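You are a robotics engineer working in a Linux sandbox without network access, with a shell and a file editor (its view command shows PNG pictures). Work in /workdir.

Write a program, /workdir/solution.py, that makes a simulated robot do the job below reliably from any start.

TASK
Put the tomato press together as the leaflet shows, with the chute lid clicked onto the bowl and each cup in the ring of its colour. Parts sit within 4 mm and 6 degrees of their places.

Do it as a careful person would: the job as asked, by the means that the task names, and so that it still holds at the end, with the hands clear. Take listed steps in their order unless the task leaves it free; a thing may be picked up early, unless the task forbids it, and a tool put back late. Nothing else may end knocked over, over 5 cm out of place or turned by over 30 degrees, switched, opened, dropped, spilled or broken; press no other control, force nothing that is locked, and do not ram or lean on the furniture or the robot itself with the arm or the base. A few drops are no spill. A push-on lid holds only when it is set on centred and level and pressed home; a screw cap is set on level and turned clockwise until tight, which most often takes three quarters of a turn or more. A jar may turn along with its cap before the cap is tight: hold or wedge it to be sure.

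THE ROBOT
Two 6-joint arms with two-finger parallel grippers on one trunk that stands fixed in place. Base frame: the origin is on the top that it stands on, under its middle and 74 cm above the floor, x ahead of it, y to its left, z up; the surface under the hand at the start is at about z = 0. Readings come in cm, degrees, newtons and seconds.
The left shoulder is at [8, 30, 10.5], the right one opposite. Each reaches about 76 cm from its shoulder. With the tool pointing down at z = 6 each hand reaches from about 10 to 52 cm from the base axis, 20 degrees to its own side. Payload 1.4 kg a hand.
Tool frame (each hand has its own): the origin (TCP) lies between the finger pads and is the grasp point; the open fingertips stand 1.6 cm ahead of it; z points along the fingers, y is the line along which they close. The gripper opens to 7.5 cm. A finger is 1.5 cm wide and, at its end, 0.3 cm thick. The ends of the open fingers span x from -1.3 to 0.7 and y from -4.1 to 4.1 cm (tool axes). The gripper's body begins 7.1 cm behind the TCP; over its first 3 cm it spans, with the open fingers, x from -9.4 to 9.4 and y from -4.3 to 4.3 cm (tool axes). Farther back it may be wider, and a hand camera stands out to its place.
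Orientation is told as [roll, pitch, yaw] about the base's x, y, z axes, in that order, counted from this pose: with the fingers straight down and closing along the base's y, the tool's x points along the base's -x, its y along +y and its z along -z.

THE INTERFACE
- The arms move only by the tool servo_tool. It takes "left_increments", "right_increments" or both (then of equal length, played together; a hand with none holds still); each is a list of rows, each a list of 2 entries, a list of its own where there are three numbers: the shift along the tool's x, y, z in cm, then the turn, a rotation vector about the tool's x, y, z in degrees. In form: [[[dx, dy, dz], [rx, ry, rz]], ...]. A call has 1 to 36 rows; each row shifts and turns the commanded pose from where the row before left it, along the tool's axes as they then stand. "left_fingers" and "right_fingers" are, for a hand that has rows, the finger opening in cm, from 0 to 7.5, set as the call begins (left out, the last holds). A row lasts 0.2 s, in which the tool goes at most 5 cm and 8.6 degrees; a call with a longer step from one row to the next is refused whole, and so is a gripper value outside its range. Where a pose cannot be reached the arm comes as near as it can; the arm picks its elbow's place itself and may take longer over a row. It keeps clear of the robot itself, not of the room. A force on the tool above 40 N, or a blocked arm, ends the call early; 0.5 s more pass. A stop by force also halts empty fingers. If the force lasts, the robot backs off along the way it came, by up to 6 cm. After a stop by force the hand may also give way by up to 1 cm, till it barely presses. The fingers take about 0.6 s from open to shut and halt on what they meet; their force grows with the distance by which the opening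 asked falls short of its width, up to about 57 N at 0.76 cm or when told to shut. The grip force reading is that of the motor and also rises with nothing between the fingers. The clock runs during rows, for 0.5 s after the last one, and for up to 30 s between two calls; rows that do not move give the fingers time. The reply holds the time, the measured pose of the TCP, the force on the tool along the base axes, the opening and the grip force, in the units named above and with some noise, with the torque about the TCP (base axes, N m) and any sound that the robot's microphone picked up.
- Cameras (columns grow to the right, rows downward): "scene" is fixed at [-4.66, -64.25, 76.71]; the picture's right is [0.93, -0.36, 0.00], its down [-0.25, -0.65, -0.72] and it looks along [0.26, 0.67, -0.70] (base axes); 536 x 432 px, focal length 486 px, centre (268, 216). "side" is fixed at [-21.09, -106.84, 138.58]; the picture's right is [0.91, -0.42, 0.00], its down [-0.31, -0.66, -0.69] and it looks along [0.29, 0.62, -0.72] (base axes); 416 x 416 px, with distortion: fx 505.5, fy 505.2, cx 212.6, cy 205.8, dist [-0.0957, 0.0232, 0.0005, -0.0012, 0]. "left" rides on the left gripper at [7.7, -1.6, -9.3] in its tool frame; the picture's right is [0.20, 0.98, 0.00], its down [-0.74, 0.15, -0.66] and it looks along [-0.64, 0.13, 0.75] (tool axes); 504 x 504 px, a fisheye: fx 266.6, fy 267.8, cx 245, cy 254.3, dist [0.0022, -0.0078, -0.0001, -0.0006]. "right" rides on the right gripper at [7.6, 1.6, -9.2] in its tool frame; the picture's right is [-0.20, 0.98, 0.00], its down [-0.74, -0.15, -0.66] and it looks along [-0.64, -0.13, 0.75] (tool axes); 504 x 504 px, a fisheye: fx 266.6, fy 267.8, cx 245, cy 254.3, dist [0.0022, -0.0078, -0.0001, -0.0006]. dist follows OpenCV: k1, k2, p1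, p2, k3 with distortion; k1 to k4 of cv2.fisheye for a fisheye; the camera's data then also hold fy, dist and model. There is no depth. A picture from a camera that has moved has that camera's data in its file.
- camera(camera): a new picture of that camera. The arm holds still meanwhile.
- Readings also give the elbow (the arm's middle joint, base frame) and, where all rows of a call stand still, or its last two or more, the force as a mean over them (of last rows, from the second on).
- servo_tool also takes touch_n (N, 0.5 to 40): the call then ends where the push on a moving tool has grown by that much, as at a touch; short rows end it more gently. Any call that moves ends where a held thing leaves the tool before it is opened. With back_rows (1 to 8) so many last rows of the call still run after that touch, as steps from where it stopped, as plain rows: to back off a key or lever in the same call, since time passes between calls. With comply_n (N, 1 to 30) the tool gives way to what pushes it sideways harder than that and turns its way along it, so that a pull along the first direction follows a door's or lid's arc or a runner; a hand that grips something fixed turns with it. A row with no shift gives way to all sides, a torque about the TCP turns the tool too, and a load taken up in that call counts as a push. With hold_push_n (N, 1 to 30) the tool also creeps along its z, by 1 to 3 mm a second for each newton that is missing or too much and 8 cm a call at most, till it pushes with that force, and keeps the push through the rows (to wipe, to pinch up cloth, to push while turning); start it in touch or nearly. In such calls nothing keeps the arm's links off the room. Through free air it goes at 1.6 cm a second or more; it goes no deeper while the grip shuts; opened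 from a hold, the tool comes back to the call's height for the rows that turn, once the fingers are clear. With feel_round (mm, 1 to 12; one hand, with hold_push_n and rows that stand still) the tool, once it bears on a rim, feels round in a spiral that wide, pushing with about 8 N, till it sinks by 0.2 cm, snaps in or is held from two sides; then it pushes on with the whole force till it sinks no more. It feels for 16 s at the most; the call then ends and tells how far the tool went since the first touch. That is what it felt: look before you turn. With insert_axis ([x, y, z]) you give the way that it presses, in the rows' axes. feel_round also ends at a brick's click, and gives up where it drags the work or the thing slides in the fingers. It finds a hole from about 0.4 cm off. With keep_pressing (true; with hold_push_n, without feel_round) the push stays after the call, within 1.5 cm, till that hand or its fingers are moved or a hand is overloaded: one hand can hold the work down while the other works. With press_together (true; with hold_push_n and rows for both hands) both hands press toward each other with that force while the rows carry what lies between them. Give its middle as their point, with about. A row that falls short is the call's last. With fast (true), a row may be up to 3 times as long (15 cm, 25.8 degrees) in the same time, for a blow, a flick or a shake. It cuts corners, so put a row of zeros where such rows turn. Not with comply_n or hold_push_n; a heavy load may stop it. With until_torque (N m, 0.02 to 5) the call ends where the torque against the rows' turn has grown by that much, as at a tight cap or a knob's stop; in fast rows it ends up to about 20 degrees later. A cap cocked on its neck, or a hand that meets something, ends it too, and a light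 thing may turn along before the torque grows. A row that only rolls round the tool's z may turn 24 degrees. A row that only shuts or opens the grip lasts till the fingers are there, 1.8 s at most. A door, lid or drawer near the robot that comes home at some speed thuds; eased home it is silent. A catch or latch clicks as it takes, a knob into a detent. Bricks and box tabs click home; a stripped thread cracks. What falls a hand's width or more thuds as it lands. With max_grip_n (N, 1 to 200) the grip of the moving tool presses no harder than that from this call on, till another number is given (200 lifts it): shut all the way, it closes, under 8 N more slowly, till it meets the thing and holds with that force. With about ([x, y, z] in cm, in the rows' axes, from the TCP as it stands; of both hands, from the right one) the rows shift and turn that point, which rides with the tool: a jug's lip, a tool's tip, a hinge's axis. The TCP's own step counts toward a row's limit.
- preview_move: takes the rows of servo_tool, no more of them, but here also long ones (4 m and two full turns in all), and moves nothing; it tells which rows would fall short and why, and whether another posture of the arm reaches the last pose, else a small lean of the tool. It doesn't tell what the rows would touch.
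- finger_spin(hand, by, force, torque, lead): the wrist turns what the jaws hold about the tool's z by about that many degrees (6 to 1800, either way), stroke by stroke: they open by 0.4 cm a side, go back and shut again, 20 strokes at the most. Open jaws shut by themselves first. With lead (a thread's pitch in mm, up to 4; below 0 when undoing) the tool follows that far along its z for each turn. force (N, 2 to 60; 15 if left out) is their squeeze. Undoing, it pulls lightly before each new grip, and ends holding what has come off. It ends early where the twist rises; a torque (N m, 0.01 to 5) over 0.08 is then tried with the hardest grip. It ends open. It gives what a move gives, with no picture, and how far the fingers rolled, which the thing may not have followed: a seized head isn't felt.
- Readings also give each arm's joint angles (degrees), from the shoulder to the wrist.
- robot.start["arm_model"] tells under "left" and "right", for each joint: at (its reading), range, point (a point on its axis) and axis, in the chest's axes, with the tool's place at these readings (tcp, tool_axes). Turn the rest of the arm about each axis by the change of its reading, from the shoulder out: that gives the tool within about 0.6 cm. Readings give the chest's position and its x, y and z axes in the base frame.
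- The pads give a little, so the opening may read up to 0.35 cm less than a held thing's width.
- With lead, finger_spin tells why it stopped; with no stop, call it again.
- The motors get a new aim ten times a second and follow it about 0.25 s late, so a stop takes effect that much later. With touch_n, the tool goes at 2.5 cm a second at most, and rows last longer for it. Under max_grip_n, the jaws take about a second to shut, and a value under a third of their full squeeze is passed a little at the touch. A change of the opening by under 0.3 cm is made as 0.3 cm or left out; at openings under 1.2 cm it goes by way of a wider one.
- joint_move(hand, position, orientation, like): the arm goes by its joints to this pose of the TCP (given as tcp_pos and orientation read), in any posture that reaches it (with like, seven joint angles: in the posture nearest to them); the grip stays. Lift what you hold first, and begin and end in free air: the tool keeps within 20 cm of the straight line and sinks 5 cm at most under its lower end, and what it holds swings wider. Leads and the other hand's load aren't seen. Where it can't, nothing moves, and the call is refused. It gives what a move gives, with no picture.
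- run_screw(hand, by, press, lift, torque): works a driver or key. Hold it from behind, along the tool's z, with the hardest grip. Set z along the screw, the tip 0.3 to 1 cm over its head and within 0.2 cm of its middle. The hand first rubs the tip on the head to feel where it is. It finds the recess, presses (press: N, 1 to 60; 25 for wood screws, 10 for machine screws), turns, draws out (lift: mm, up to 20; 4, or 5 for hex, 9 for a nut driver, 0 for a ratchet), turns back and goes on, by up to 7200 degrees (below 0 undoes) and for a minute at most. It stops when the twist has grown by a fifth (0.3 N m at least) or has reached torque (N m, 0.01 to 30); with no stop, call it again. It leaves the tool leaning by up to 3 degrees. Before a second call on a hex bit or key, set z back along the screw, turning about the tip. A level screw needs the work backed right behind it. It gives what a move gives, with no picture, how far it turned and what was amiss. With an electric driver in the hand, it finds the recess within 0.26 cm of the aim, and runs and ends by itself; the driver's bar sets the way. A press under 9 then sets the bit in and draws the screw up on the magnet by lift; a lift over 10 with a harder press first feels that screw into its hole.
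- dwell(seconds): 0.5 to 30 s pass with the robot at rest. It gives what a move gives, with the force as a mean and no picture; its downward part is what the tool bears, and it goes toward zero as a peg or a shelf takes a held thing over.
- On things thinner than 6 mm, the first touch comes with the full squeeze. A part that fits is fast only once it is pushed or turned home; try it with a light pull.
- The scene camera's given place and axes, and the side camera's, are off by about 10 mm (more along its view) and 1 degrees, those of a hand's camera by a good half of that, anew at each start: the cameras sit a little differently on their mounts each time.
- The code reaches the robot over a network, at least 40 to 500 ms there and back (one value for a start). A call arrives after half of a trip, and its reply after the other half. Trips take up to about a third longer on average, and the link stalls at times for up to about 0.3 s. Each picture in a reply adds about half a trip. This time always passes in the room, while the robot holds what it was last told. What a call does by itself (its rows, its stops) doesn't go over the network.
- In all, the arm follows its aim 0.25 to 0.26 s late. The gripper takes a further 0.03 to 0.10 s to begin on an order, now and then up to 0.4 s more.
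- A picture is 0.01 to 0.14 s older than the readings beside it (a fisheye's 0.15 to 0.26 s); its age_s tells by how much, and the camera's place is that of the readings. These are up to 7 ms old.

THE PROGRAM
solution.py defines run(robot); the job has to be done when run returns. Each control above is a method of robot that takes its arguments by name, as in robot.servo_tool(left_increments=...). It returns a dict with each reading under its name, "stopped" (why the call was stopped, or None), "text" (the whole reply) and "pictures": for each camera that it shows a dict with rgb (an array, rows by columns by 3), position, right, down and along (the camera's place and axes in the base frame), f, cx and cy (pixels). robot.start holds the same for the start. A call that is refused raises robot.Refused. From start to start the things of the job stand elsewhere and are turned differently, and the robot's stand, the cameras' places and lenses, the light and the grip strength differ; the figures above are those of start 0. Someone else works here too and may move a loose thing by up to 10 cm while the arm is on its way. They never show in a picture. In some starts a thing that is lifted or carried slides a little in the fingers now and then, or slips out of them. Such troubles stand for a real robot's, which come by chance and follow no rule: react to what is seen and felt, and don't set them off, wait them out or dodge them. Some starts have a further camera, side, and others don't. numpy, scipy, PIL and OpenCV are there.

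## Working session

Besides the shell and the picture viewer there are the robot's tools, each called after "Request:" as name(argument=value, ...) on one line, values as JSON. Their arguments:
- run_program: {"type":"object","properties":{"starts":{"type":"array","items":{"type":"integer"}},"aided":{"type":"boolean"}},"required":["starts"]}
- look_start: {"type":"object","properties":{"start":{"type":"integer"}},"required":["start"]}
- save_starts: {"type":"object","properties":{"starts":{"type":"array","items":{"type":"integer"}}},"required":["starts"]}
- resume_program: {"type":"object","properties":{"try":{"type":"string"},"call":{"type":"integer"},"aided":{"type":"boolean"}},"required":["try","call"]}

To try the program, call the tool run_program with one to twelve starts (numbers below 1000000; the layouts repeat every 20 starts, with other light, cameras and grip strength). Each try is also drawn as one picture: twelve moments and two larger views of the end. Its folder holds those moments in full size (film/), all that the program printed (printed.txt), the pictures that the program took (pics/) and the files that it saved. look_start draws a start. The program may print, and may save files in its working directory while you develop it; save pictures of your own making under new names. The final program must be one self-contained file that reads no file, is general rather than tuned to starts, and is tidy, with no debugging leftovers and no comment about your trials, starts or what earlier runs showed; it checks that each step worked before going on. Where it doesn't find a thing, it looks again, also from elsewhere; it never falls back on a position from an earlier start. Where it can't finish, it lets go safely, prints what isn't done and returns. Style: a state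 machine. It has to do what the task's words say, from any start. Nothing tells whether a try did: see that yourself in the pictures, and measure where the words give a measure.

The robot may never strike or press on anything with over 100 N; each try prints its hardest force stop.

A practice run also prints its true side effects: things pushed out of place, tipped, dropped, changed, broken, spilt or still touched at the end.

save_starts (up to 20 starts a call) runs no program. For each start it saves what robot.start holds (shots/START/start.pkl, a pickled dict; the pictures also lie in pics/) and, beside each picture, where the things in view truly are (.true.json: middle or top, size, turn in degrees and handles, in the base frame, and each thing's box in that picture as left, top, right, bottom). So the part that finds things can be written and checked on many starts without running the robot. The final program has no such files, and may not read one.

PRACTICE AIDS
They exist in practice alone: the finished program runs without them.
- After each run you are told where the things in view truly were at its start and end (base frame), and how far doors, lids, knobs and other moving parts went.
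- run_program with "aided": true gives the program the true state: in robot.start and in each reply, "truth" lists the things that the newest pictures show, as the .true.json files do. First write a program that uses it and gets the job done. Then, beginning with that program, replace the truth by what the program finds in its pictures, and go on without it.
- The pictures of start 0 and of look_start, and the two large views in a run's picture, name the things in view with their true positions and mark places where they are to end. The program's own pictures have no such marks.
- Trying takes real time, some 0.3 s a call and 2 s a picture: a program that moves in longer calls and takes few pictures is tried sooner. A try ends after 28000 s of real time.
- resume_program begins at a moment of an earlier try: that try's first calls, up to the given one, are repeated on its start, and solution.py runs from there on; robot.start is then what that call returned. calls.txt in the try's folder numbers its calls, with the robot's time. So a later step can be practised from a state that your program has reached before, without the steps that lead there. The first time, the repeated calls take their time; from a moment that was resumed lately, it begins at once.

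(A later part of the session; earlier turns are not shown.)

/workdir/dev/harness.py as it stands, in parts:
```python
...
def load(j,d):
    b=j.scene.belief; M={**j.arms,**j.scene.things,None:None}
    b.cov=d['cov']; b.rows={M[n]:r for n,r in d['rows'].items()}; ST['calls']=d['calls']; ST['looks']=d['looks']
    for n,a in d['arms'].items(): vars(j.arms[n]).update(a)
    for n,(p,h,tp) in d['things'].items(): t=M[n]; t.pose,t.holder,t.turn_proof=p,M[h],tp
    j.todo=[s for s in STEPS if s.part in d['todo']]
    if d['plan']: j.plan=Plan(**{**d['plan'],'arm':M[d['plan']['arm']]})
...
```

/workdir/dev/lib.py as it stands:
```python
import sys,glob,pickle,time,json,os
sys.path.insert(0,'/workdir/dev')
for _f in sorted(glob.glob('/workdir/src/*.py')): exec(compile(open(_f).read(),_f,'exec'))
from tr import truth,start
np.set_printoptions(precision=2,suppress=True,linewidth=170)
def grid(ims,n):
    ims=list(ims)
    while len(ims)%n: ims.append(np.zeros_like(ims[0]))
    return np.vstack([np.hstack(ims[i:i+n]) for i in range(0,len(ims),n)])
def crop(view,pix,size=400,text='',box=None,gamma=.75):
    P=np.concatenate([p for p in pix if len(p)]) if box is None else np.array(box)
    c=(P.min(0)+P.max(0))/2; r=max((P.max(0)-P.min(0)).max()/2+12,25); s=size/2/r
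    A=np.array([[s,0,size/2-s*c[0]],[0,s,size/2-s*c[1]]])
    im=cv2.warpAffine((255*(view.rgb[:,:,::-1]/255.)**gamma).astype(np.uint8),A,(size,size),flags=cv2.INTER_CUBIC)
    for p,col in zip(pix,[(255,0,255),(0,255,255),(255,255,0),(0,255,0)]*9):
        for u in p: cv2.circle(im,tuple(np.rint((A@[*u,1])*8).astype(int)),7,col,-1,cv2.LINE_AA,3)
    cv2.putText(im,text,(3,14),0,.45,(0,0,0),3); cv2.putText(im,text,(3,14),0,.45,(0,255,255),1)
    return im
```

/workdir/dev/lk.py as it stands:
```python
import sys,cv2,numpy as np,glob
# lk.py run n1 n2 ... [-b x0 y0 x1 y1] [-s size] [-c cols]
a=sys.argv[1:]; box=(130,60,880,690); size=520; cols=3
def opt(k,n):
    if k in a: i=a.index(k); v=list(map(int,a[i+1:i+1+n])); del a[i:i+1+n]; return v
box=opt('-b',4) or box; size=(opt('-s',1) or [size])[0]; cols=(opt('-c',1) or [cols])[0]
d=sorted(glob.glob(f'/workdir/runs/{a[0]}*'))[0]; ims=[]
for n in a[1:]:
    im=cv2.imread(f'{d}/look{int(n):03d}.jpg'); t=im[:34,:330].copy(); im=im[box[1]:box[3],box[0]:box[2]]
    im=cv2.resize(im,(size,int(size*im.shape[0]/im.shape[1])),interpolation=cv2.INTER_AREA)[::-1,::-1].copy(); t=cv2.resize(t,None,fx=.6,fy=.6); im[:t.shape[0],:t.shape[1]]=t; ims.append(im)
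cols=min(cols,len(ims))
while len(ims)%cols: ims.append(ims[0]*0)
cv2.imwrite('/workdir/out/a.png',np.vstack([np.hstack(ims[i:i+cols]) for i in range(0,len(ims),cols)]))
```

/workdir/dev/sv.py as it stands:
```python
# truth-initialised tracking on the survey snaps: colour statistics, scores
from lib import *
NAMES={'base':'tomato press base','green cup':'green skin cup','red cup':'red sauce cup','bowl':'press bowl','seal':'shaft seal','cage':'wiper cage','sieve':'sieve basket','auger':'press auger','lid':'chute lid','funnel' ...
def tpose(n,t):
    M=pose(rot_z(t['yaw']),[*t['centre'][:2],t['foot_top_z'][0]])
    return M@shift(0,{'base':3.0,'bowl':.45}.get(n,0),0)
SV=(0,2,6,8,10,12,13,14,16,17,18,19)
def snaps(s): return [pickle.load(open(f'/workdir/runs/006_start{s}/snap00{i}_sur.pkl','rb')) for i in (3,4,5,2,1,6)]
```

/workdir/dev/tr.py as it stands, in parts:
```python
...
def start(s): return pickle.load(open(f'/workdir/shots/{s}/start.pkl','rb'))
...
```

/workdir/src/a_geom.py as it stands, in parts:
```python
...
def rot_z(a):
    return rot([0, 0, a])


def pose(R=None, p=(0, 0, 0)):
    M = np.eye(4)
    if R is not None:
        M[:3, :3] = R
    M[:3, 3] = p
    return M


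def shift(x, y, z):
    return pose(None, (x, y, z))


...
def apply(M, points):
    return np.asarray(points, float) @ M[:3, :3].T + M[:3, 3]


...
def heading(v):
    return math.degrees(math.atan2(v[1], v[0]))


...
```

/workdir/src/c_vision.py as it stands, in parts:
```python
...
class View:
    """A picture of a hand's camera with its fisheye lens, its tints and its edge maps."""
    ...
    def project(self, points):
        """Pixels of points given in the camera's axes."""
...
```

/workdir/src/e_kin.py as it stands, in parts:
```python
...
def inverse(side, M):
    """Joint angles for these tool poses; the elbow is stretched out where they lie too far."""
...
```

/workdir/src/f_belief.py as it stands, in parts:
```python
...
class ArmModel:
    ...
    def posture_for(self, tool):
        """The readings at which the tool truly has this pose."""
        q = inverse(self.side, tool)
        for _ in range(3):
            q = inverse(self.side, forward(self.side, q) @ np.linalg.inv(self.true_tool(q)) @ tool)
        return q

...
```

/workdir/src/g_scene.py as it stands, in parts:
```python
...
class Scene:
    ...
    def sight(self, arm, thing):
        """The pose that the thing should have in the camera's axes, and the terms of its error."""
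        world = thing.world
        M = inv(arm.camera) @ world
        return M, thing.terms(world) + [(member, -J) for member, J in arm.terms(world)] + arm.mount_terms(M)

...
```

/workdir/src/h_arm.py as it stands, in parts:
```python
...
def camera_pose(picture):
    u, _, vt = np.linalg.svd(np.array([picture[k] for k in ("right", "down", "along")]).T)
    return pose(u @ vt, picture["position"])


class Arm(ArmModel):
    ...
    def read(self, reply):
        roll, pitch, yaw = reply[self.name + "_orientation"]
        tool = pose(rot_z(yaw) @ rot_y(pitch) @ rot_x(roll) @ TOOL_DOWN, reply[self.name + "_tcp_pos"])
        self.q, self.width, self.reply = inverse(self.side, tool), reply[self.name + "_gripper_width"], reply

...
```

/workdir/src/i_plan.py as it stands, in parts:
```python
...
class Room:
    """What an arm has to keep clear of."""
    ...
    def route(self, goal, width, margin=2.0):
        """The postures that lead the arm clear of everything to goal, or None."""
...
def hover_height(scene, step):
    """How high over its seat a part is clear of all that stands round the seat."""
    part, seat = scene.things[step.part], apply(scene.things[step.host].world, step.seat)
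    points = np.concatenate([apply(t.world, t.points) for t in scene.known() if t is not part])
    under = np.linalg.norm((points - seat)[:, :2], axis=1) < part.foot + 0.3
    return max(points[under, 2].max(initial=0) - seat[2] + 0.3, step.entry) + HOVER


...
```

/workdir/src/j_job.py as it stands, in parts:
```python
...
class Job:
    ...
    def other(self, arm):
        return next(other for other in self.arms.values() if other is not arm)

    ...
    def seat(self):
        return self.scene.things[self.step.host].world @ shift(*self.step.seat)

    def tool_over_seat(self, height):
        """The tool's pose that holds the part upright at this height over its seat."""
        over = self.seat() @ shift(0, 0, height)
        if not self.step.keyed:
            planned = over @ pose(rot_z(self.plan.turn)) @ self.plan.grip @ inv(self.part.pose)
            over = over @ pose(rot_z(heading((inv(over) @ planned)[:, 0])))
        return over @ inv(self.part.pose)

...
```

```bash
cd /workdir/runs; d=$(ls -d 0* | tail -1); echo $d; cat $d/log.txt | sed -E 's/(look[^;]*;[^;]*;[^;]*);.*/\1/' | cut -c1-200
```

```text
011_start2
choose #108 cage 0s
  plan left tilt 30 drop 1.1 cost 8.6
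reach #108 cage 3s
    move#109 l n19 err 0.07 -0.12 0.29 dq 0.4 F [4.0, -2.0, 2.0] w 2.24 
  look29#110 l True cage 0.77/446 d0.08 a0.1
     truth -21.11 4.69 3.60 [0.4, 6.8] tilt 0 yaw 0.0 | est -21.10 4.52 3.54
grasp #110 cage 11s
    move#111 l n4 err 0.06 0.01 0.06 dq 0.2 F [-1.3, -1.6, 2.7] w 2.24 
  look30#112 l True cage 0.74/478 d0.09 a0.1
     truth -21.11 4.69 3.60 [0.4, 6.8] tilt 0 yaw 0.0 | est -21.10 4.52 3.54
    move#113 l n3 err 0.03 -0.03 0.05 dq 0.2 F [1.1, -0.2, 2.6] w 2.24 
    move#114 l n4 err 0.02 0.00 0.01 dq 0.2 F [-1.3, -1.8, 2.4] w 2.24 
    fingers (0,) -> 0.36 57.2
    move#116 l n5 err -0.17 0.02 -0.24 dq 0.2 F [0.1, -0.9, -4.5] w 0.36 
  look31#117 l True cage 0.68/486 d0.27 a0.2; base 0.88/33 d0.09 a0.1
     inhand 0.09 -0.25 0.06 -0.11 0.05 -3.09 | off seat -21.33 4.14 -8.32 tilt 0.5 yaw -63.5
     truth -21.24 4.30 5.30 [2.0, 8.6] tilt 1 yaw -3.0 | est -21.31 4.06 5.28
carry #117 cage 24s
    move#118 l n25 err 0.02 0.36 0.07 dq 0.7 F [-5.6, 5.6, -7.5] w 0.36 
  look32#119 l True cage 0.69/485 d0.03 a0.1; base 0.78/86 d0.12 a0.1; bowl 0.71/198 d0.09 a0.2
     inhand 0.08 -0.24 0.06 -0.10 0.13 -3.17 | off seat -0.41 0.14 8.00 tilt 0.2 yaw -90.4
     truth -0.38 0.23 21.70 [18.4, 24.9] tilt 0 yaw -30.0 | est -0.41 0.08 21.63
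insert #119 cage 36s
    move#120 l n3 err 0.17 0.15 -0.40 dq 0.7 F [7.7, -4.0, 4.6] w 0.36 
    move#121 l n2 err 0.10 0.19 -0.05 dq 0.4 F [6.9, -3.2, 4.6] w 0.36 
    move#122 l n2 err -0.10 -0.11 -0.09 dq 0.2 F [-2.3, 3.9, -5.1] w 0.36 
    move#123 l n2 err 0.01 0.02 -0.10 dq 0.2 F [7.1, -4.9, 4.9] w 0.36 
  look33#124 l True cage 0.69/485 d0.02 a0.1; red cup 0.66/29 d0.11 a0.1; base 0.75/104 d0.09 a0.1
     inhand 0.07 -0.24 0.06 -0.10 0.16 -3.19 | off seat 0.14 -0.04 6.30 tilt 0.1 yaw -90.3
     truth 0.21 -0.01 19.90 [16.7, 23.2] tilt 0 yaw -30.0 | est 0.12 -0.07 19.93
    move#125 l n2 err 0.03 -0.11 -0.02 dq 0.3 F [6.9, -5.8, 4.9] w 0.36 
    move#126 l n2 err -0.00 -0.13 -0.02 dq 0.2 F [6.4, -4.0, 4.9] w 0.36 
    move#127 l n2 err 0.02 -0.09 -0.02 dq 0.4 F [1.0, -0.9, -0.4] w 0.36 
    move#128 l n2 err -0.00 -0.13 -0.01 dq 0.3 F [2.5, -2.5, 1.2] w 0.36 
    move#129 l n6 err -0.07 0.00 -0.01 dq 0.6 F [6.2, -5.2, 5.1] w 0.36 
    move#130 l n9 err -0.09 -0.07 0.11 dq 0.4 F [5.1, -4.1, 2.7] w 0.36 
  look34#131 l True cage 0.69/350 d0.02 a0.1; red cup 0.68/39 d0.07 a0.1; base 0.80/110 d0.05 a0.1
     inhand 0.07 -0.25 0.05 -0.12 0.17 -3.09 | off seat 0.06 -0.01 1.11 tilt 0.2 yaw -90.5
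     truth 0.11 -0.00 14.80 [11.5, 18.0] tilt 0 yaw -30.0 | est 0.05 -0.04 14.73
release #131 cage 65s
    fingers (1.25,) -> 1.25 0.0
    move#133 l n4 err -0.17 0.01 0.53 dq 0.8 F [-5.7, 4.7, -4.5] w 1.25 
    move#134 l n8 err -0.08 0.05 0.58 dq 1.0 F [-5.3, 4.4, -4.9] w 1.25 
  look35#135 l True cage 0.75/352 d0.16 a0.1; base 0.79/96 d0.17 a0.2; bowl 0.75/139 d0.03 a0.2
     off seat 0.09 0.03 0.00 tilt 0.1 yaw -90.1
     truth 0.11 -0.00 13.70 [10.5, 16.9] tilt 0 yaw -30.0 | est 0.09 -0.01 13.63
choose #135 sieve 77s
  plan left tilt 40 drop 1.1 cost 9.6
reach #135 sieve 79s
    move#136 l n28 err 0.07 0.10 0.36 dq 0.8 F [3.0, 2.2, 2.6] w 2.26 
  look36#137 l True sieve 0.81/207 d0.15 a0.1; pusher 0.76/65 d0.08 a0.1
     truth -41.25 -12.25 4.20 [0.4, 8.0] tilt 0 yaw -70.0 | est -41.28 -12.54 4.02
grasp #137 sieve 88s
    move#138 l n4 err 0.04 0.04 -0.14 dq 0.5 F [1.7, 0.5, 2.5] w 2.26 
  look37#139 l True sieve 0.74/211 d0.06 a0.2; pusher 0.79/54 d0.04 a0.0
     truth -41.25 -12.25 4.20 [0.4, 8.0] tilt 0 yaw -70.0 | est -41.27 -12.55 4.02
    move#140 l n2 err 0.03 0.06 0.18 dq 0.3 F [1.3, 3.0, 0.5] w 2.26 
    move#141 l n5 err 0.06 0.02 -0.13 dq 0.5 F [0.2, 0.1, 1.6] w 2.26 
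    fingers (0,) -> 0.46 57.0
    move#143 l n5 err 0.03 -0.13 0.11 dq 0.3 F [0.7, -0.1, -4.1] w 0.44 
  look38#144 l True sieve 0.75/210 d0.09 a0.9; pusher 0.80/50 d0.13 a0.1
     inhand -0.02 -0.19 0.07 0.65 0.31 -0.31 | off seat -41.21 -12.45 -8.05 tilt 0.9 yaw -43.9
     truth -41.36 -12.44 6.30 [2.4, 10.2] tilt 1 yaw -74.0 | est -41.22 -12.61 6.07
carry #144 sieve 99s
    move#145 l n31 err -0.16 0.18 -0.32 dq 0.6 F [-5.5, 4.4, -6.6] w 0.44 
  look39#146 l True sieve 0.73/211 d0.07 a0.2; base 0.65/75 d0.20 a0.2; bowl 0.71/132 d0.07 a0.4
     inhand -0.03 -0.23 0.07 0.61 0.42 -0.31 | off seat -0.38 -0.15 8.34 tilt 0.9 yaw -73.7
     truth -0.40 -0.16 22.70 [18.8, 26.6] tilt 1 yaw -104.0 | est -0.37 -0.14 22.56
insert #146 sieve 110s
    move#147 l n3 err -0.01 0.08 -0.66 dq 0.6 F [7.1, -4.3, 3.8] w 0.44 
    move#148 l n3 err 0.05 0.04 -0.18 dq 0.5 F [1.1, 0.7, -2.1] w 0.44 
    move#149 l n11 err -0.02 -0.02 -0.02 dq 0.4 F [5.8, -3.3, 3.3] w 0.44 
  look40#150 l True sieve 0.69/155 d0.07 a0.2; red cup 0.75/21 d0.11 a0.0; base 0.79/81 d0.05 a0.2
     inhand -0.04 -0.25 0.06 0.60 0.49 -0.31 | off seat 0.01 0.05 1.87 tilt 0.1 yaw -74.2
     truth 0.01 0.01 16.20 [12.4, 20.0] tilt 0 yaw -105.0 | est -0.02 0.02 16.10
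    move#151 l n2 err -0.02 0.05 -0.03 dq 0.1 F [5.8, -3.2, 2.5] w 0.44 
    move#152 l n3 err 0.01 0.03 0.09 dq 0.3 F [6.3, -3.5, 3.5] w 0.44 
  look41#153 l True sieve 0.73/145 d0.06 a0.2; red cup 0.66/29 d0.02 a0.0; base 0.79/86 d0.03 a0.2
     inhand -0.05 -0.27 0.06 0.59 0.54 -0.31 | off seat 0.02 0.05 1.13 tilt 0.1 yaw -74.2
     truth 0.01 0.01 15.40 [11.6, 19.2] tilt 0 yaw -105.0 | est -0.01 0.01 15.35
release #153 sieve 127s
    fingers (1.25,) -> 1.23 0.1
    move#155 l n4 err 0.18 -0.03 0.75 dq 0.6 F [-5.2, 4.0, -4.3] w 1.23 
    move#156 l n8 err 0.12 -0.03 0.92 dq 0.7 F [-5.2, 4.0, -6.8] w 1.23 
  look42#157 l True sieve 0.85/149 d0.10 a0.2; bowl 0.72/48 d0.06 a0.1; cage 0.72/63 d0.03 a0.1
     off seat -0.02 0.03 0.05 tilt 0.2 yaw -74.2
     truth 0.01 0.01 14.30 [10.5, 18.1] tilt 0 yaw -105.0 | est -0.04 0.00 14.27
choose #157 auger 134s
    move#158 l n21 err -0.09 -0.15 0.33 dq 1.0 F [2.1, -2.1, 2.8] w 1.23 
  plan right tilt 30 drop 0 cost 5.2
reach #158 auger 138s
    move#159 r n24 err 0.11 -0.20 -0.18 dq 0.6 F [-0.7, 0.2, 1.9] w 3.55 
  look43#160 r True auger 0.71/152 d0.40 a0.4; funnel 0.67/142 d0.18 a0.6; lid 0.74/127 d0.10 a0.1
     truth 40.81 -11.47 4.10 [0.4, 7.8] tilt 0 yaw 158.0 | est 40.85 -11.14 4.10
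grasp #160 auger 145s
    move#161 r n4 err -0.02 -0.11 0.18 dq 0.4 F [0.8, -3.2, 1.6] w 3.55 
  look44#162 r True auger 0.68/157 d0.05 a0.3; funnel 0.63/127 d0.08 a0.1; lid 0.74/127 d0.05 a0.1
     truth 40.81 -11.47 4.10 [0.4, 7.8] tilt 0 yaw 158.0 | est 40.85 -11.15 4.10
    move#163 r n3 err 0.07 0.11 -0.01 dq 0.4 F [3.6, -3.5, 1.2] w 3.55 
    move#164 r n6 err -0.05 -0.02 -0.09 dq 0.3 F [0.3, -0.4, 2.5] w 3.55 
    fingers (0,) -> 1.48 56.9
    move#166 r n5 err -0.23 0.19 -0.26 dq 0.4 F [1.0, 0.1, -4.5] w 1.48 
  look45#167 r True auger 0.56/153 d0.27 a1.6; funnel 0.65/85 d0.09 a0.3; lid 0.77/128 d0.07 a0.1
     inhand -0.12 0.20 0.05 1.55 0.47 -0.53 | off seat 40.53 -11.70 -9.51 tilt 2.2 yaw 149.0
     truth 40.60 -11.65 5.80 [2.0, 9.6] tilt 2 yaw 158.0 | est 40.57 -11.56 5.89
carry #167 auger 160s
    move#168 r n30 err -0.28 0.07 -0.29 dq 1.0 F [-6.8, -4.0, -7.9] w 1.48 
  look46#169 r True auger 0.56/152 d0.07 a0.2; green cup 0.65/79 d0.29 a0.3; base 0.81/91 d0.16 a0.4
     inhand -0.16 0.21 0.04 1.65 0.62 -0.03 | off seat -0.08 -0.44 5.33 tilt 0.9 yaw -169.8
     truth -0.22 -0.38 20.80 [17.1, 24.6] tilt 1 yaw -161.0 | est -0.13 -0.42 20.73
insert #169 auger 174s
    move#170 r n3 err 0.08 -0.15 -0.40 dq 1.1 F [5.0, 5.5, 4.1] w 1.48 
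    move#171 r n2 err -0.00 0.06 -0.54 dq 0.5 F [6.6, 5.1, 4.9] w 1.48 
    move#172 r n2 err 0.08 -0.10 -0.28 dq 0.3 F [5.8, 4.8, 3.9] w 1.48 
  look47#173 r True auger 0.59/121 d0.05 a0.3; green cup 0.64/84 d0.09 a0.2; base 0.81/94 d0.12 a0.2
     inhand -0.16 0.19 0.03 1.62 0.80 0.33 | off seat 0.11 0.05 3.70 tilt 0.8 yaw -169.6
     truth -0.08 0.11 19.20 [15.5, 22.9] tilt 1 yaw -161.0 | est 0.06 0.08 19.10
    move#174 r n2 err 0.09 -0.09 -0.16 dq 0.3 F [6.1, 5.4, 3.6] w 1.48 
    move#175 r n2 err -0.05 0.07 -0.12 dq 0.6 F [3.0, 2.6, 0.2] w 1.48 
    move#176 r n2 err 0.07 -0.10 0.00 dq 0.3 F [-5.1, -2.5, -6.7] w 1.48 
    move#177 r n2 err -0.12 0.01 0.00 dq 0.3 F [3.3, 2.6, 1.7] w 1.48 
    move#178 r n6 err -0.02 -0.18 0.19 dq 0.6 F [5.6, 4.8, 4.0] w 1.48 
    move#179 r n7 err -0.37 -0.24 2.38 dq 2.5 F [2.4, 1.2, 9.4] w 1.48 
  look48#180 r True auger 0.52/88 d0.06 a0.0; green cup 0.65/90 d0.14 a0.1; base 0.82/94 d0.20 a0.2
     inhand -0.14 0.19 0.03 1.63 0.77 0.05 | off seat 0.15 -0.12 2.41 tilt 2.8 yaw -169.4
     truth 0.20 -0.21 17.90 [14.0, 21.9] tilt 4 yaw -161.0 | est 0.24 -0.27 17.81
release #180 auger 206s
    fingers (2.3200000000000003,) -> 2.3 0.0
    move#182 r n6 err 0.22 0.02 0.81 dq 0.7 F [-5.9, -4.5, -6.1] w 2.3 
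    move#183 r n4 err 0.12 -0.01 0.79 dq 1.0 F [-6.3, -5.0, -8.1] w 2.3 
  look49#184 r True auger 0.63/120 d2.16 a0.4; base 0.68/23 d0.12 a0.3; bowl 0.68/123 d0.11 a0.2
     off seat -0.06 0.09 2.19 tilt 0.4 yaw -168.9
     truth 0.01 0.01 17.90 [14.2, 21.6] tilt 0 yaw -164.0 | est -0.08 0.08 17.59
choose #184 lid 220s
  plan right tilt 50 drop 0 cost 5.2
reach #184 lid 221s
    move#185 r n18 err 0.27 0.02 0.52 dq 0.5 F [6.0, -0.5, 2.5] w 7.09 
  look50#186 r True lid 0.68/189 d0.24 a0.3; red cup 0.78/34 d0.09 a0.1; bowl 0.60/86 d0.09 a0.2
     truth 24.26 2.72 4.70 [0.4, 8.9] tilt 0 yaw -6.0 | est 24.14 2.83 4.62
grasp #186 lid 231s
    move#187 r n4 err 0.07 -0.06 0.19 dq 0.4 F [-0.7, 1.4, 1.7] w 7.09 
  look51#188 r True lid 0.64/229 d0.04 a0.2; red cup 0.86/38 d0.08 a0.1; base 0.82/130 d0.04 a0.0
     truth 24.26 2.72 4.70 [0.4, 8.9] tilt 0 yaw -6.0 | est 24.14 2.83 4.61
    move#189 r n3 err 0.10 0.09 0.37 dq 0.5 F [-0.3, -1.2, 2.0] w 7.09 
    move#190 r n2 err 0.12 -0.06 0.19 dq 0.3 F [0.1, -0.1, 2.8] w 7.09 
    move#191 r n8 err -0.01 0.10 0.09 dq 0.2 F [-0.1, -2.0, 2.4] w 7.09 
    fingers (0,) -> 4.83 56.7
    move#193 r n5 err -0.36 -0.08 -0.50 dq 0.6 F [0.4, -0.5, -5.0] w 4.83 
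  look52#194 r True lid 0.70/194 d0.13 a0.3; red cup 0.84/36 d0.19 a0.2; base 0.82/125 d0.19 a0.1
     inhand 0.02 0.04 -0.18 0.59 -0.25 -0.27 | off seat 24.11 2.41 -11.62 tilt 1.0 yaw -156.8
     truth 24.13 2.33 6.10 [1.8, 10.5] tilt 1 yaw -6.0 | est 24.12 2.46 6.02
carry #194 lid 252s
    ## servo_tool {} right hand out of reach, approached as far as the arm can: row 24 (row 24: joint 4 at its end (1 is at the shoulder); short by 1.7 cm and 3.0 degrees)
    move#195 r n28 err 2.38 -4.62 -0.45 dq 18.1 F [-6.6, -1.3, -7.2] w 4.83 
```

```bash
cd /workdir; python dev/lk.py 011 44 46 48 49 34 41; cat > dev/off.py <<'E'
# offline: load a dumped state
import os,sys; os.makedirs('/tmp/off',exist_ok=True); _cwd=os.getcwd(); os.chdir('/tmp/off')
exec(open('/workdir/dev/harness.py').read()); os.chdir(_cwd)
class Fake:
    def __init__(s): s.start=start(0)
def job(run,name):
    d=pickle.load(open(glob.glob(f'/workdir/runs/{run}*/state{name}*')[0],'rb')); j=Job(Fake()); load(j,d); return j
def pic(run,n):
    f=glob.glob(f'/workdir/runs/{run}*/pics/{n:03d}_*.png')[0]; d=json.load(open(f[:-4]+'.json')); d['rgb']=cv2.imread(f)[:,:,::-1]; return d
E
python - <<'E'
exec(open('/workdir/dev/off.py').read())
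j=job('011','194'); a=j.arm; o=j.other(a)
g=a.posture_for(j.tool_over_seat(hover_height(j.scene,j.step))); print(a.q,g,a.lag.T,hover_height(j.scene,j.step))
print(np.array(Room(j.scene,a,o,o.q).route(g,a.width)))
print([(k['range']) for k in start(0)['arm_model']['right']['joints']] if 'joints' in start(0)['arm_model']['right'] else start(0)['arm_model']['right'])
E
ls runs/011_start2/pics | head -5; tail -3 runs/011_start2/calls.txt
```

```text
[ -3.19  -1.32 124.35  25.67  55.23 -44.15] [ 31.08  34.36  21.57  97.56  49.6  -53.93] [[-0.13 -0.04 -0.46 -0.22 -0.27 -0.05]
 [ 0.31  0.83  0.8   0.65  0.64  0.51]] 10.303544091884397
[[ -3.19  -1.05  84.69  65.05  55.23 -44.15]
 [ 31.08  34.36  21.57  97.56  49.6  -53.93]]
{'at': [0.49, 25.88, 0.0, 73.58, 81.78, 89.32, 0.79], 'range': [[-148.0, 173.0], [-88.0, 118.0], [0.0, 0.0], [2.0, 175.0], [-88.0, 88.0], [2.0, 178.0], [-118.0, 118.0]], 'point': [[6.0, -30.0, -4.09], [8.0, -29.98, 0.0], [8.0, -29.98, 0.0], [19.52, -29.88, 23.76], [44.68, -29.67, 25.64], [48.46, -29.64, 18.16], [44.44, -29.63, 14.72]], 'axis': [[0.0, 0.0, 1.0], [-0.0085, 1.0, 0.0], [0.0, 0.0, 0.0], [-0.0085, 1.0, 0.0], [-0.0085, 1.0, 0.0], [-0.9997, -0.0085, 0.0218], [-0.0219, 0.0117, -0.9997]], 'slides': [False, False, False, False, False, False, False], 'tcp': [39.75, -29.46, 1.72], 'tool_axes': [[-0.9997, 0.0052, 0.0219], [0.0055, 0.9999, 0.0116], [-0.0219, 0.0117, -0.9997]]}
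133_left.json
133_left.png
135_left.json
135_left.png
138_left.json
193 432.9 s servo_tool
194 433.1 s camera
195 440.7 s servo_tool
```

View /workdir/out/a.png

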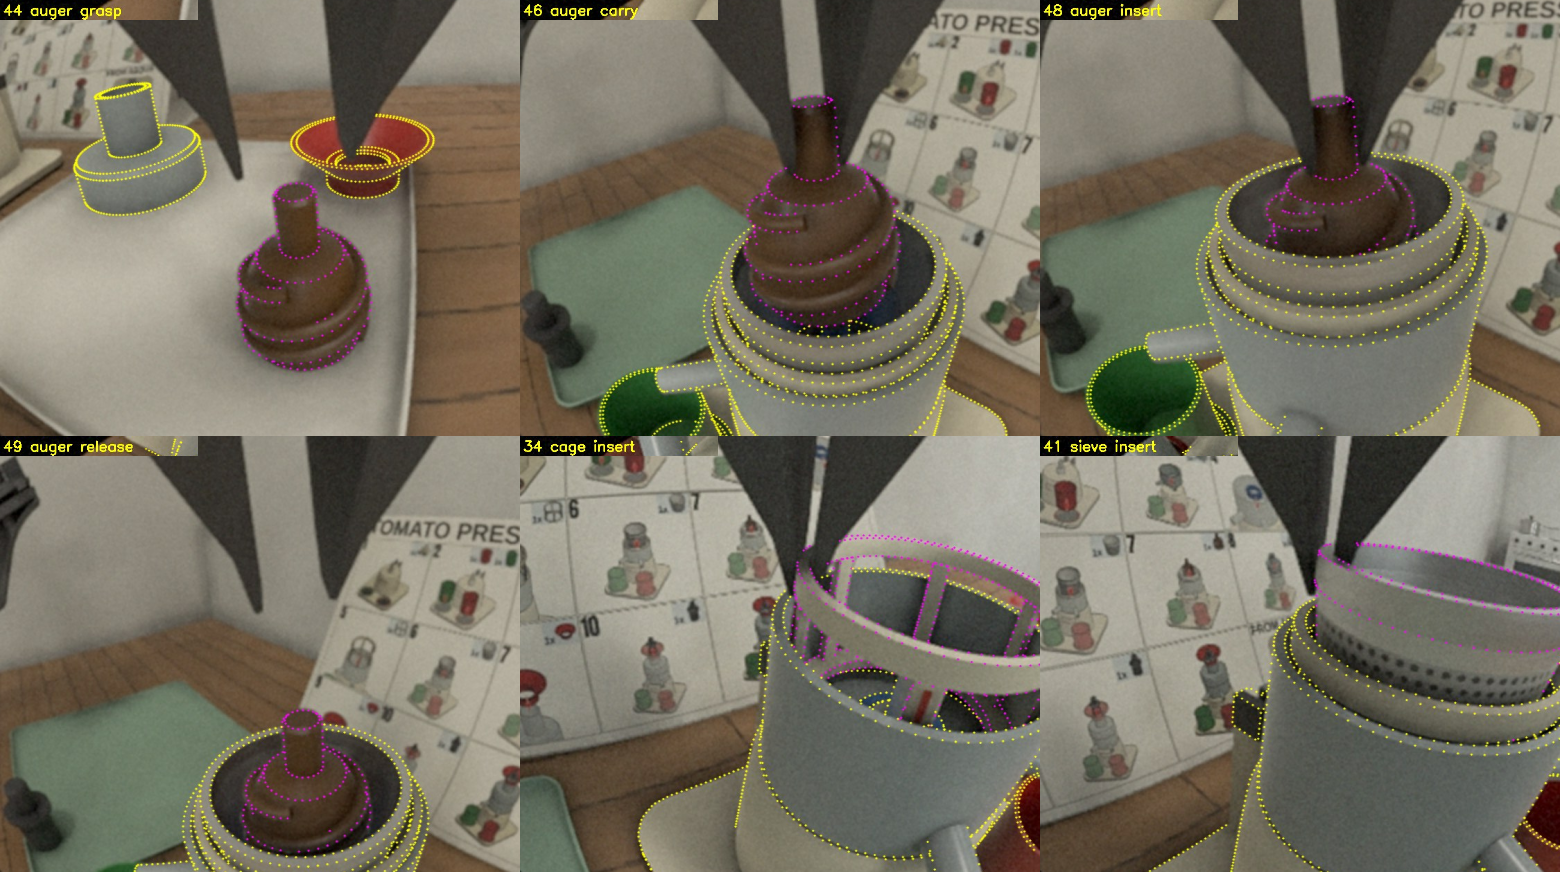

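```bash
cd /workdir; python - <<'E'
exec(open('/workdir/dev/off.py').read())
for n in ('184_reach','186','194'):
    j=job('011',n); a=j.arm; p=j.plan; h=hover_height(j.scene,j.step)
    T=j.seat()@shift(0,0,h)@pose(rot_z(p.turn))@p.grip; print(h,p.turn,T[:3,3],a.posture_for(T), j.seat()[:3,3],heading(j.seat()[:,0]))
print(j.tool_over_seat(h)[:3,3],a.posture_for(j.tool_over_seat(h)))
E
python - <<'E'
import json,numpy as np
np.set_printoptions(precision=2,suppress=True,linewidth=170)
for l in open('/workdir/runs/011_start2/lags.jsonl'):
    d=json.loads(l); s=np.array(d['sense']); print(d['c'],d['arm'][0],(d['held'] or '-')[:3],'n%.1f'%d['noise'],' '.join(f"{'+' if x==1 else '-' if x==-1 else ' '}{l:5.2f}|" for x,l in zip(s,d['lag'])),np.array(d['q'])[1:4].round())
E
```

```text
10.276762110252111 -170 [35.95 -1.2  30.22] [44.89  8.79 64.78 61.11 99.62  2.36] [36.31 -0.91 13.31] -86.17729597084205
10.303629153834729 -170 [35.95 -1.18 30.24] [44.85  8.53 65.06 60.85 99.54  1.99] [36.32 -0.9  13.31] -86.16966715293357
10.303544091884397 -170 [35.94 -1.18 30.23] [44.79  9.   64.18 61.51 99.24  2.07] [36.31 -0.89 13.3 ] -86.16463348542078
[36.34 -1.42 30.41] [ 31.08  34.36  21.57  97.56  49.6  -53.93]
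109 l - n0.6 --0.47| --0.94| + 0.72| --0.77| --0.66| --0.65| [ -2. 110.  41.]
111 l - n0.3 --0.41| + 0.79| + 0.53| --0.58|  -0.60| --0.62| [ -1. 115.  36.]
113 l - n0.2  -0.25| + 0.93| + 0.37| --0.38|  -0.49|  -0.11| [ -1. 116.  34.]
114 l - n0.3  -0.42| + 0.92| + 0.33| --0.32| --0.71|  -0.14| [  0. 119.  30.]
116 l cag n0.3  -0.11| --1.11| --1.41| + 0.96|  -0.09|  -0.09| [ -0. 116.  35.]
118 l cag n0.6 + 0.55| + 1.41| --2.02| + 1.14| + 0.50| + 0.76| [27. 43. 80.]
120 l cag n0.3 + 0.65| --1.58| + 0.42| --0.94|   0.23| + 1.02| [26. 47. 77.]
121 l cag n0.2 + 0.82| --1.05| +-0.16| --0.53| + 0.59| + 0.99| [25. 48. 77.]
122 l cag n0.2 + 0.50| + 0.74| --1.75| + 0.97|   0.45| + 1.02| [26. 48. 77.]
123 l cag n0.3 - 0.05| --1.17| +-0.17| --0.56|   0.24|   0.77| [25. 51. 75.]
125 l cag n0.2 --0.05| --1.39| + 0.25| --0.65|  -0.07| --0.24| [24. 52. 74.]
126 l cag n0.2   0.06| --1.41| + 0.27|  -0.27|   0.37| --0.29| [24. 52. 74.]
127 l cag n0.2 --0.10| --1.59| + 0.55|  -0.25|  -0.11| --0.38| [24. 52. 74.]
128 l cag n0.2  -0.03| --1.59| + 0.53| --0.68|  -0.19| --0.46| [24. 52. 74.]
134 l - n0.7   0.11| + 1.49| --1.79| + 1.49|  -0.15|   0.13| [28. 37. 83.]
136 l - n0.6 --0.53| --0.50| + 0.66| --0.31| --1.21| --1.02| [-18. 120.  75.]
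138 l - n0.3 --0.22| + 0.51| + 0.40| --0.32| --0.81| + 0.60| [-16. 126.  69.]
140 l - n0.3   0.08| --0.89| + 0.58| --0.48|   0.01| + 0.88| [-17. 127.  68.]
141 l - n0.3  -0.20| + 0.34| + 0.54| --0.23|  -0.50| + 0.42| [-15. 131.  63.]
143 l sie n0.3  -0.08| --0.89| --1.15| + 1.00|  -0.24|   0.30| [-16. 127.  68.]
145 l sie n0.6 + 0.43| + 0.77| --1.47| --1.00| + 0.24| + 0.70| [22. 51. 71.]
147 l sie n0.3 + 0.44| --1.64| + 0.17| --1.09| --1.04| --0.53| [21. 55. 68.]
148 l sie n0.2   0.19| --1.86| --0.97| --1.38| --1.15|  -0.22| [21. 54. 68.]
149 l sie n0.4   0.32| --1.91| + 0.87| --1.56| --1.01|  -0.26| [15. 76. 52.]
151 l sie n0.2 + 0.49| --1.71| + 0.54| --1.35| + 0.18|   0.26| [15. 77. 51.]
156 l - n0.6   0.09| + 0.70| --0.41| + 0.86|  -0.58|  -0.11| [23. 43. 72.]
158 l - n0.5 --0.04| --0.59| + 0.81| + 0.66| + 0.89| + 0.94| [-28. 100.  85.]
159 r - n0.5 + 0.20| + 0.57| + 0.71| --0.50| --0.98| --0.51| [-11. 116.  65.]
161 r - n0.3 + 0.34| --0.66| + 1.04| --1.03| --0.94| --0.37| [-11. 121.  61.]
163 r - n0.3 + 0.21| --0.75| + 0.88| --0.91| + 0.67| + 0.72| [-11. 123.  58.]
164 r - n0.3  -0.13| + 0.91| + 0.61| --0.62| + 0.57| + 0.47| [-11. 128.  52.]
166 r aug n0.3  -0.22| --0.85| --1.15| + 0.30|  -0.28|  -0.09| [-11. 124.  57.]
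168 r aug n0.6 +-0.33| + 1.08| --1.96| + 0.66| +-0.26| + 0.04| [25. 50. 81.]
170 r aug n0.3 --0.40| --1.79| + 1.27| --1.96| --1.04| --0.69| [24. 53. 79.]
171 r aug n0.2 + 0.08| --1.72| + 0.42| --1.28|  -0.60|  -0.42| [24. 55. 77.]
172 r aug n0.3  -0.14| --1.77| + 0.50| --1.40|  -0.47|  -0.55| [23. 57. 76.]
174 r aug n0.3  -0.32| --1.86| + 0.74| --1.56| --1.15| --0.57| [22. 59. 75.]
175 r aug n0.2  -0.06| --1.46| + 0.08| --0.97| --1.14|   0.30| [21. 59. 74.]
176 r aug n0.2 --0.41| +-0.09| --0.91| +-0.17|  -0.91|  -0.22| [22. 58. 75.]
177 r aug n0.2   0.02| --1.38| + 0.19| --1.22| --1.06|   0.12| [21. 59. 74.]
183 r - n0.5  -0.15| + 1.03| --1.22| + 0.93|  -0.58|  -0.32| [20. 50. 77.]
185 r - n0.6 --0.56| --0.87| + 0.70| --0.67| --1.19| --0.66| [ -4. 116.  35.]
187 r - n0.3 --0.32| + 0.78| + 0.30| --0.60| --0.92| --0.60| [ -3. 121.  30.]
189 r - n0.2   0.02| + 0.82| + 0.87| --1.13| + 0.43| + 0.50| [ -2. 121.  29.]
190 r - n0.2  -0.19| + 0.95| + 0.65| --0.68| + 0.39|   0.35| [ -2. 121.  29.]
191 r - n0.3 + 0.11| + 1.04| + 0.51| --0.71|   0.18|   0.10| [  0. 127.  20.]
193 r lid n0.3  -0.07| --0.97| --1.59| + 0.37|  -0.43|  -0.22| [ -1. 124.  25.]
195 r lid n0.6 + 6.87| +10.59| --19.32| +10.13| --2.86| --3.53| [25. 40. 88.]
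```

```bash
cd /workdir; python - <<'E'
exec(open('/workdir/dev/off.py').read())
ims=[]
for run,st in (('009','083_choose'),('010','108_choose'),('010','096'),('010','104')):
    j=job(run,st); a=j.arms['left']; fs=sorted(glob.glob(f'/workdir/runs/{run}*/pics/*_left.json'))
    best=None
    for f in fs:
        d=json.load(open(f)); q=inverse(1,camera_pose(d)@inv(a.drawn_mount))
        if np.abs(q-a.q).max()<.01: best=f
    v=View(pic(run,int(os.path.basename(best)[:3]))); M=j.scene.sight(a,j.scene.things['base'])[0]
    P=[[.72*math.cos(t),.72*math.sin(t),z] for t in np.radians(np.arange(0,360,60)) for z in (11.75,14.3)]
    pix=v.project(apply(M,P)); print(heading(inv(M)[:,3]))
    ims+=[crop(v,[],400,box=pix,gamma=1),crop(v,[pix],400,gamma=1)]
cv2.imwrite('/workdir/out/a.png',grid(ims,4))
E
```

```text
-137.11828903616833
-129.336202779162
-128.92117140670297
-128.79158116743375
```

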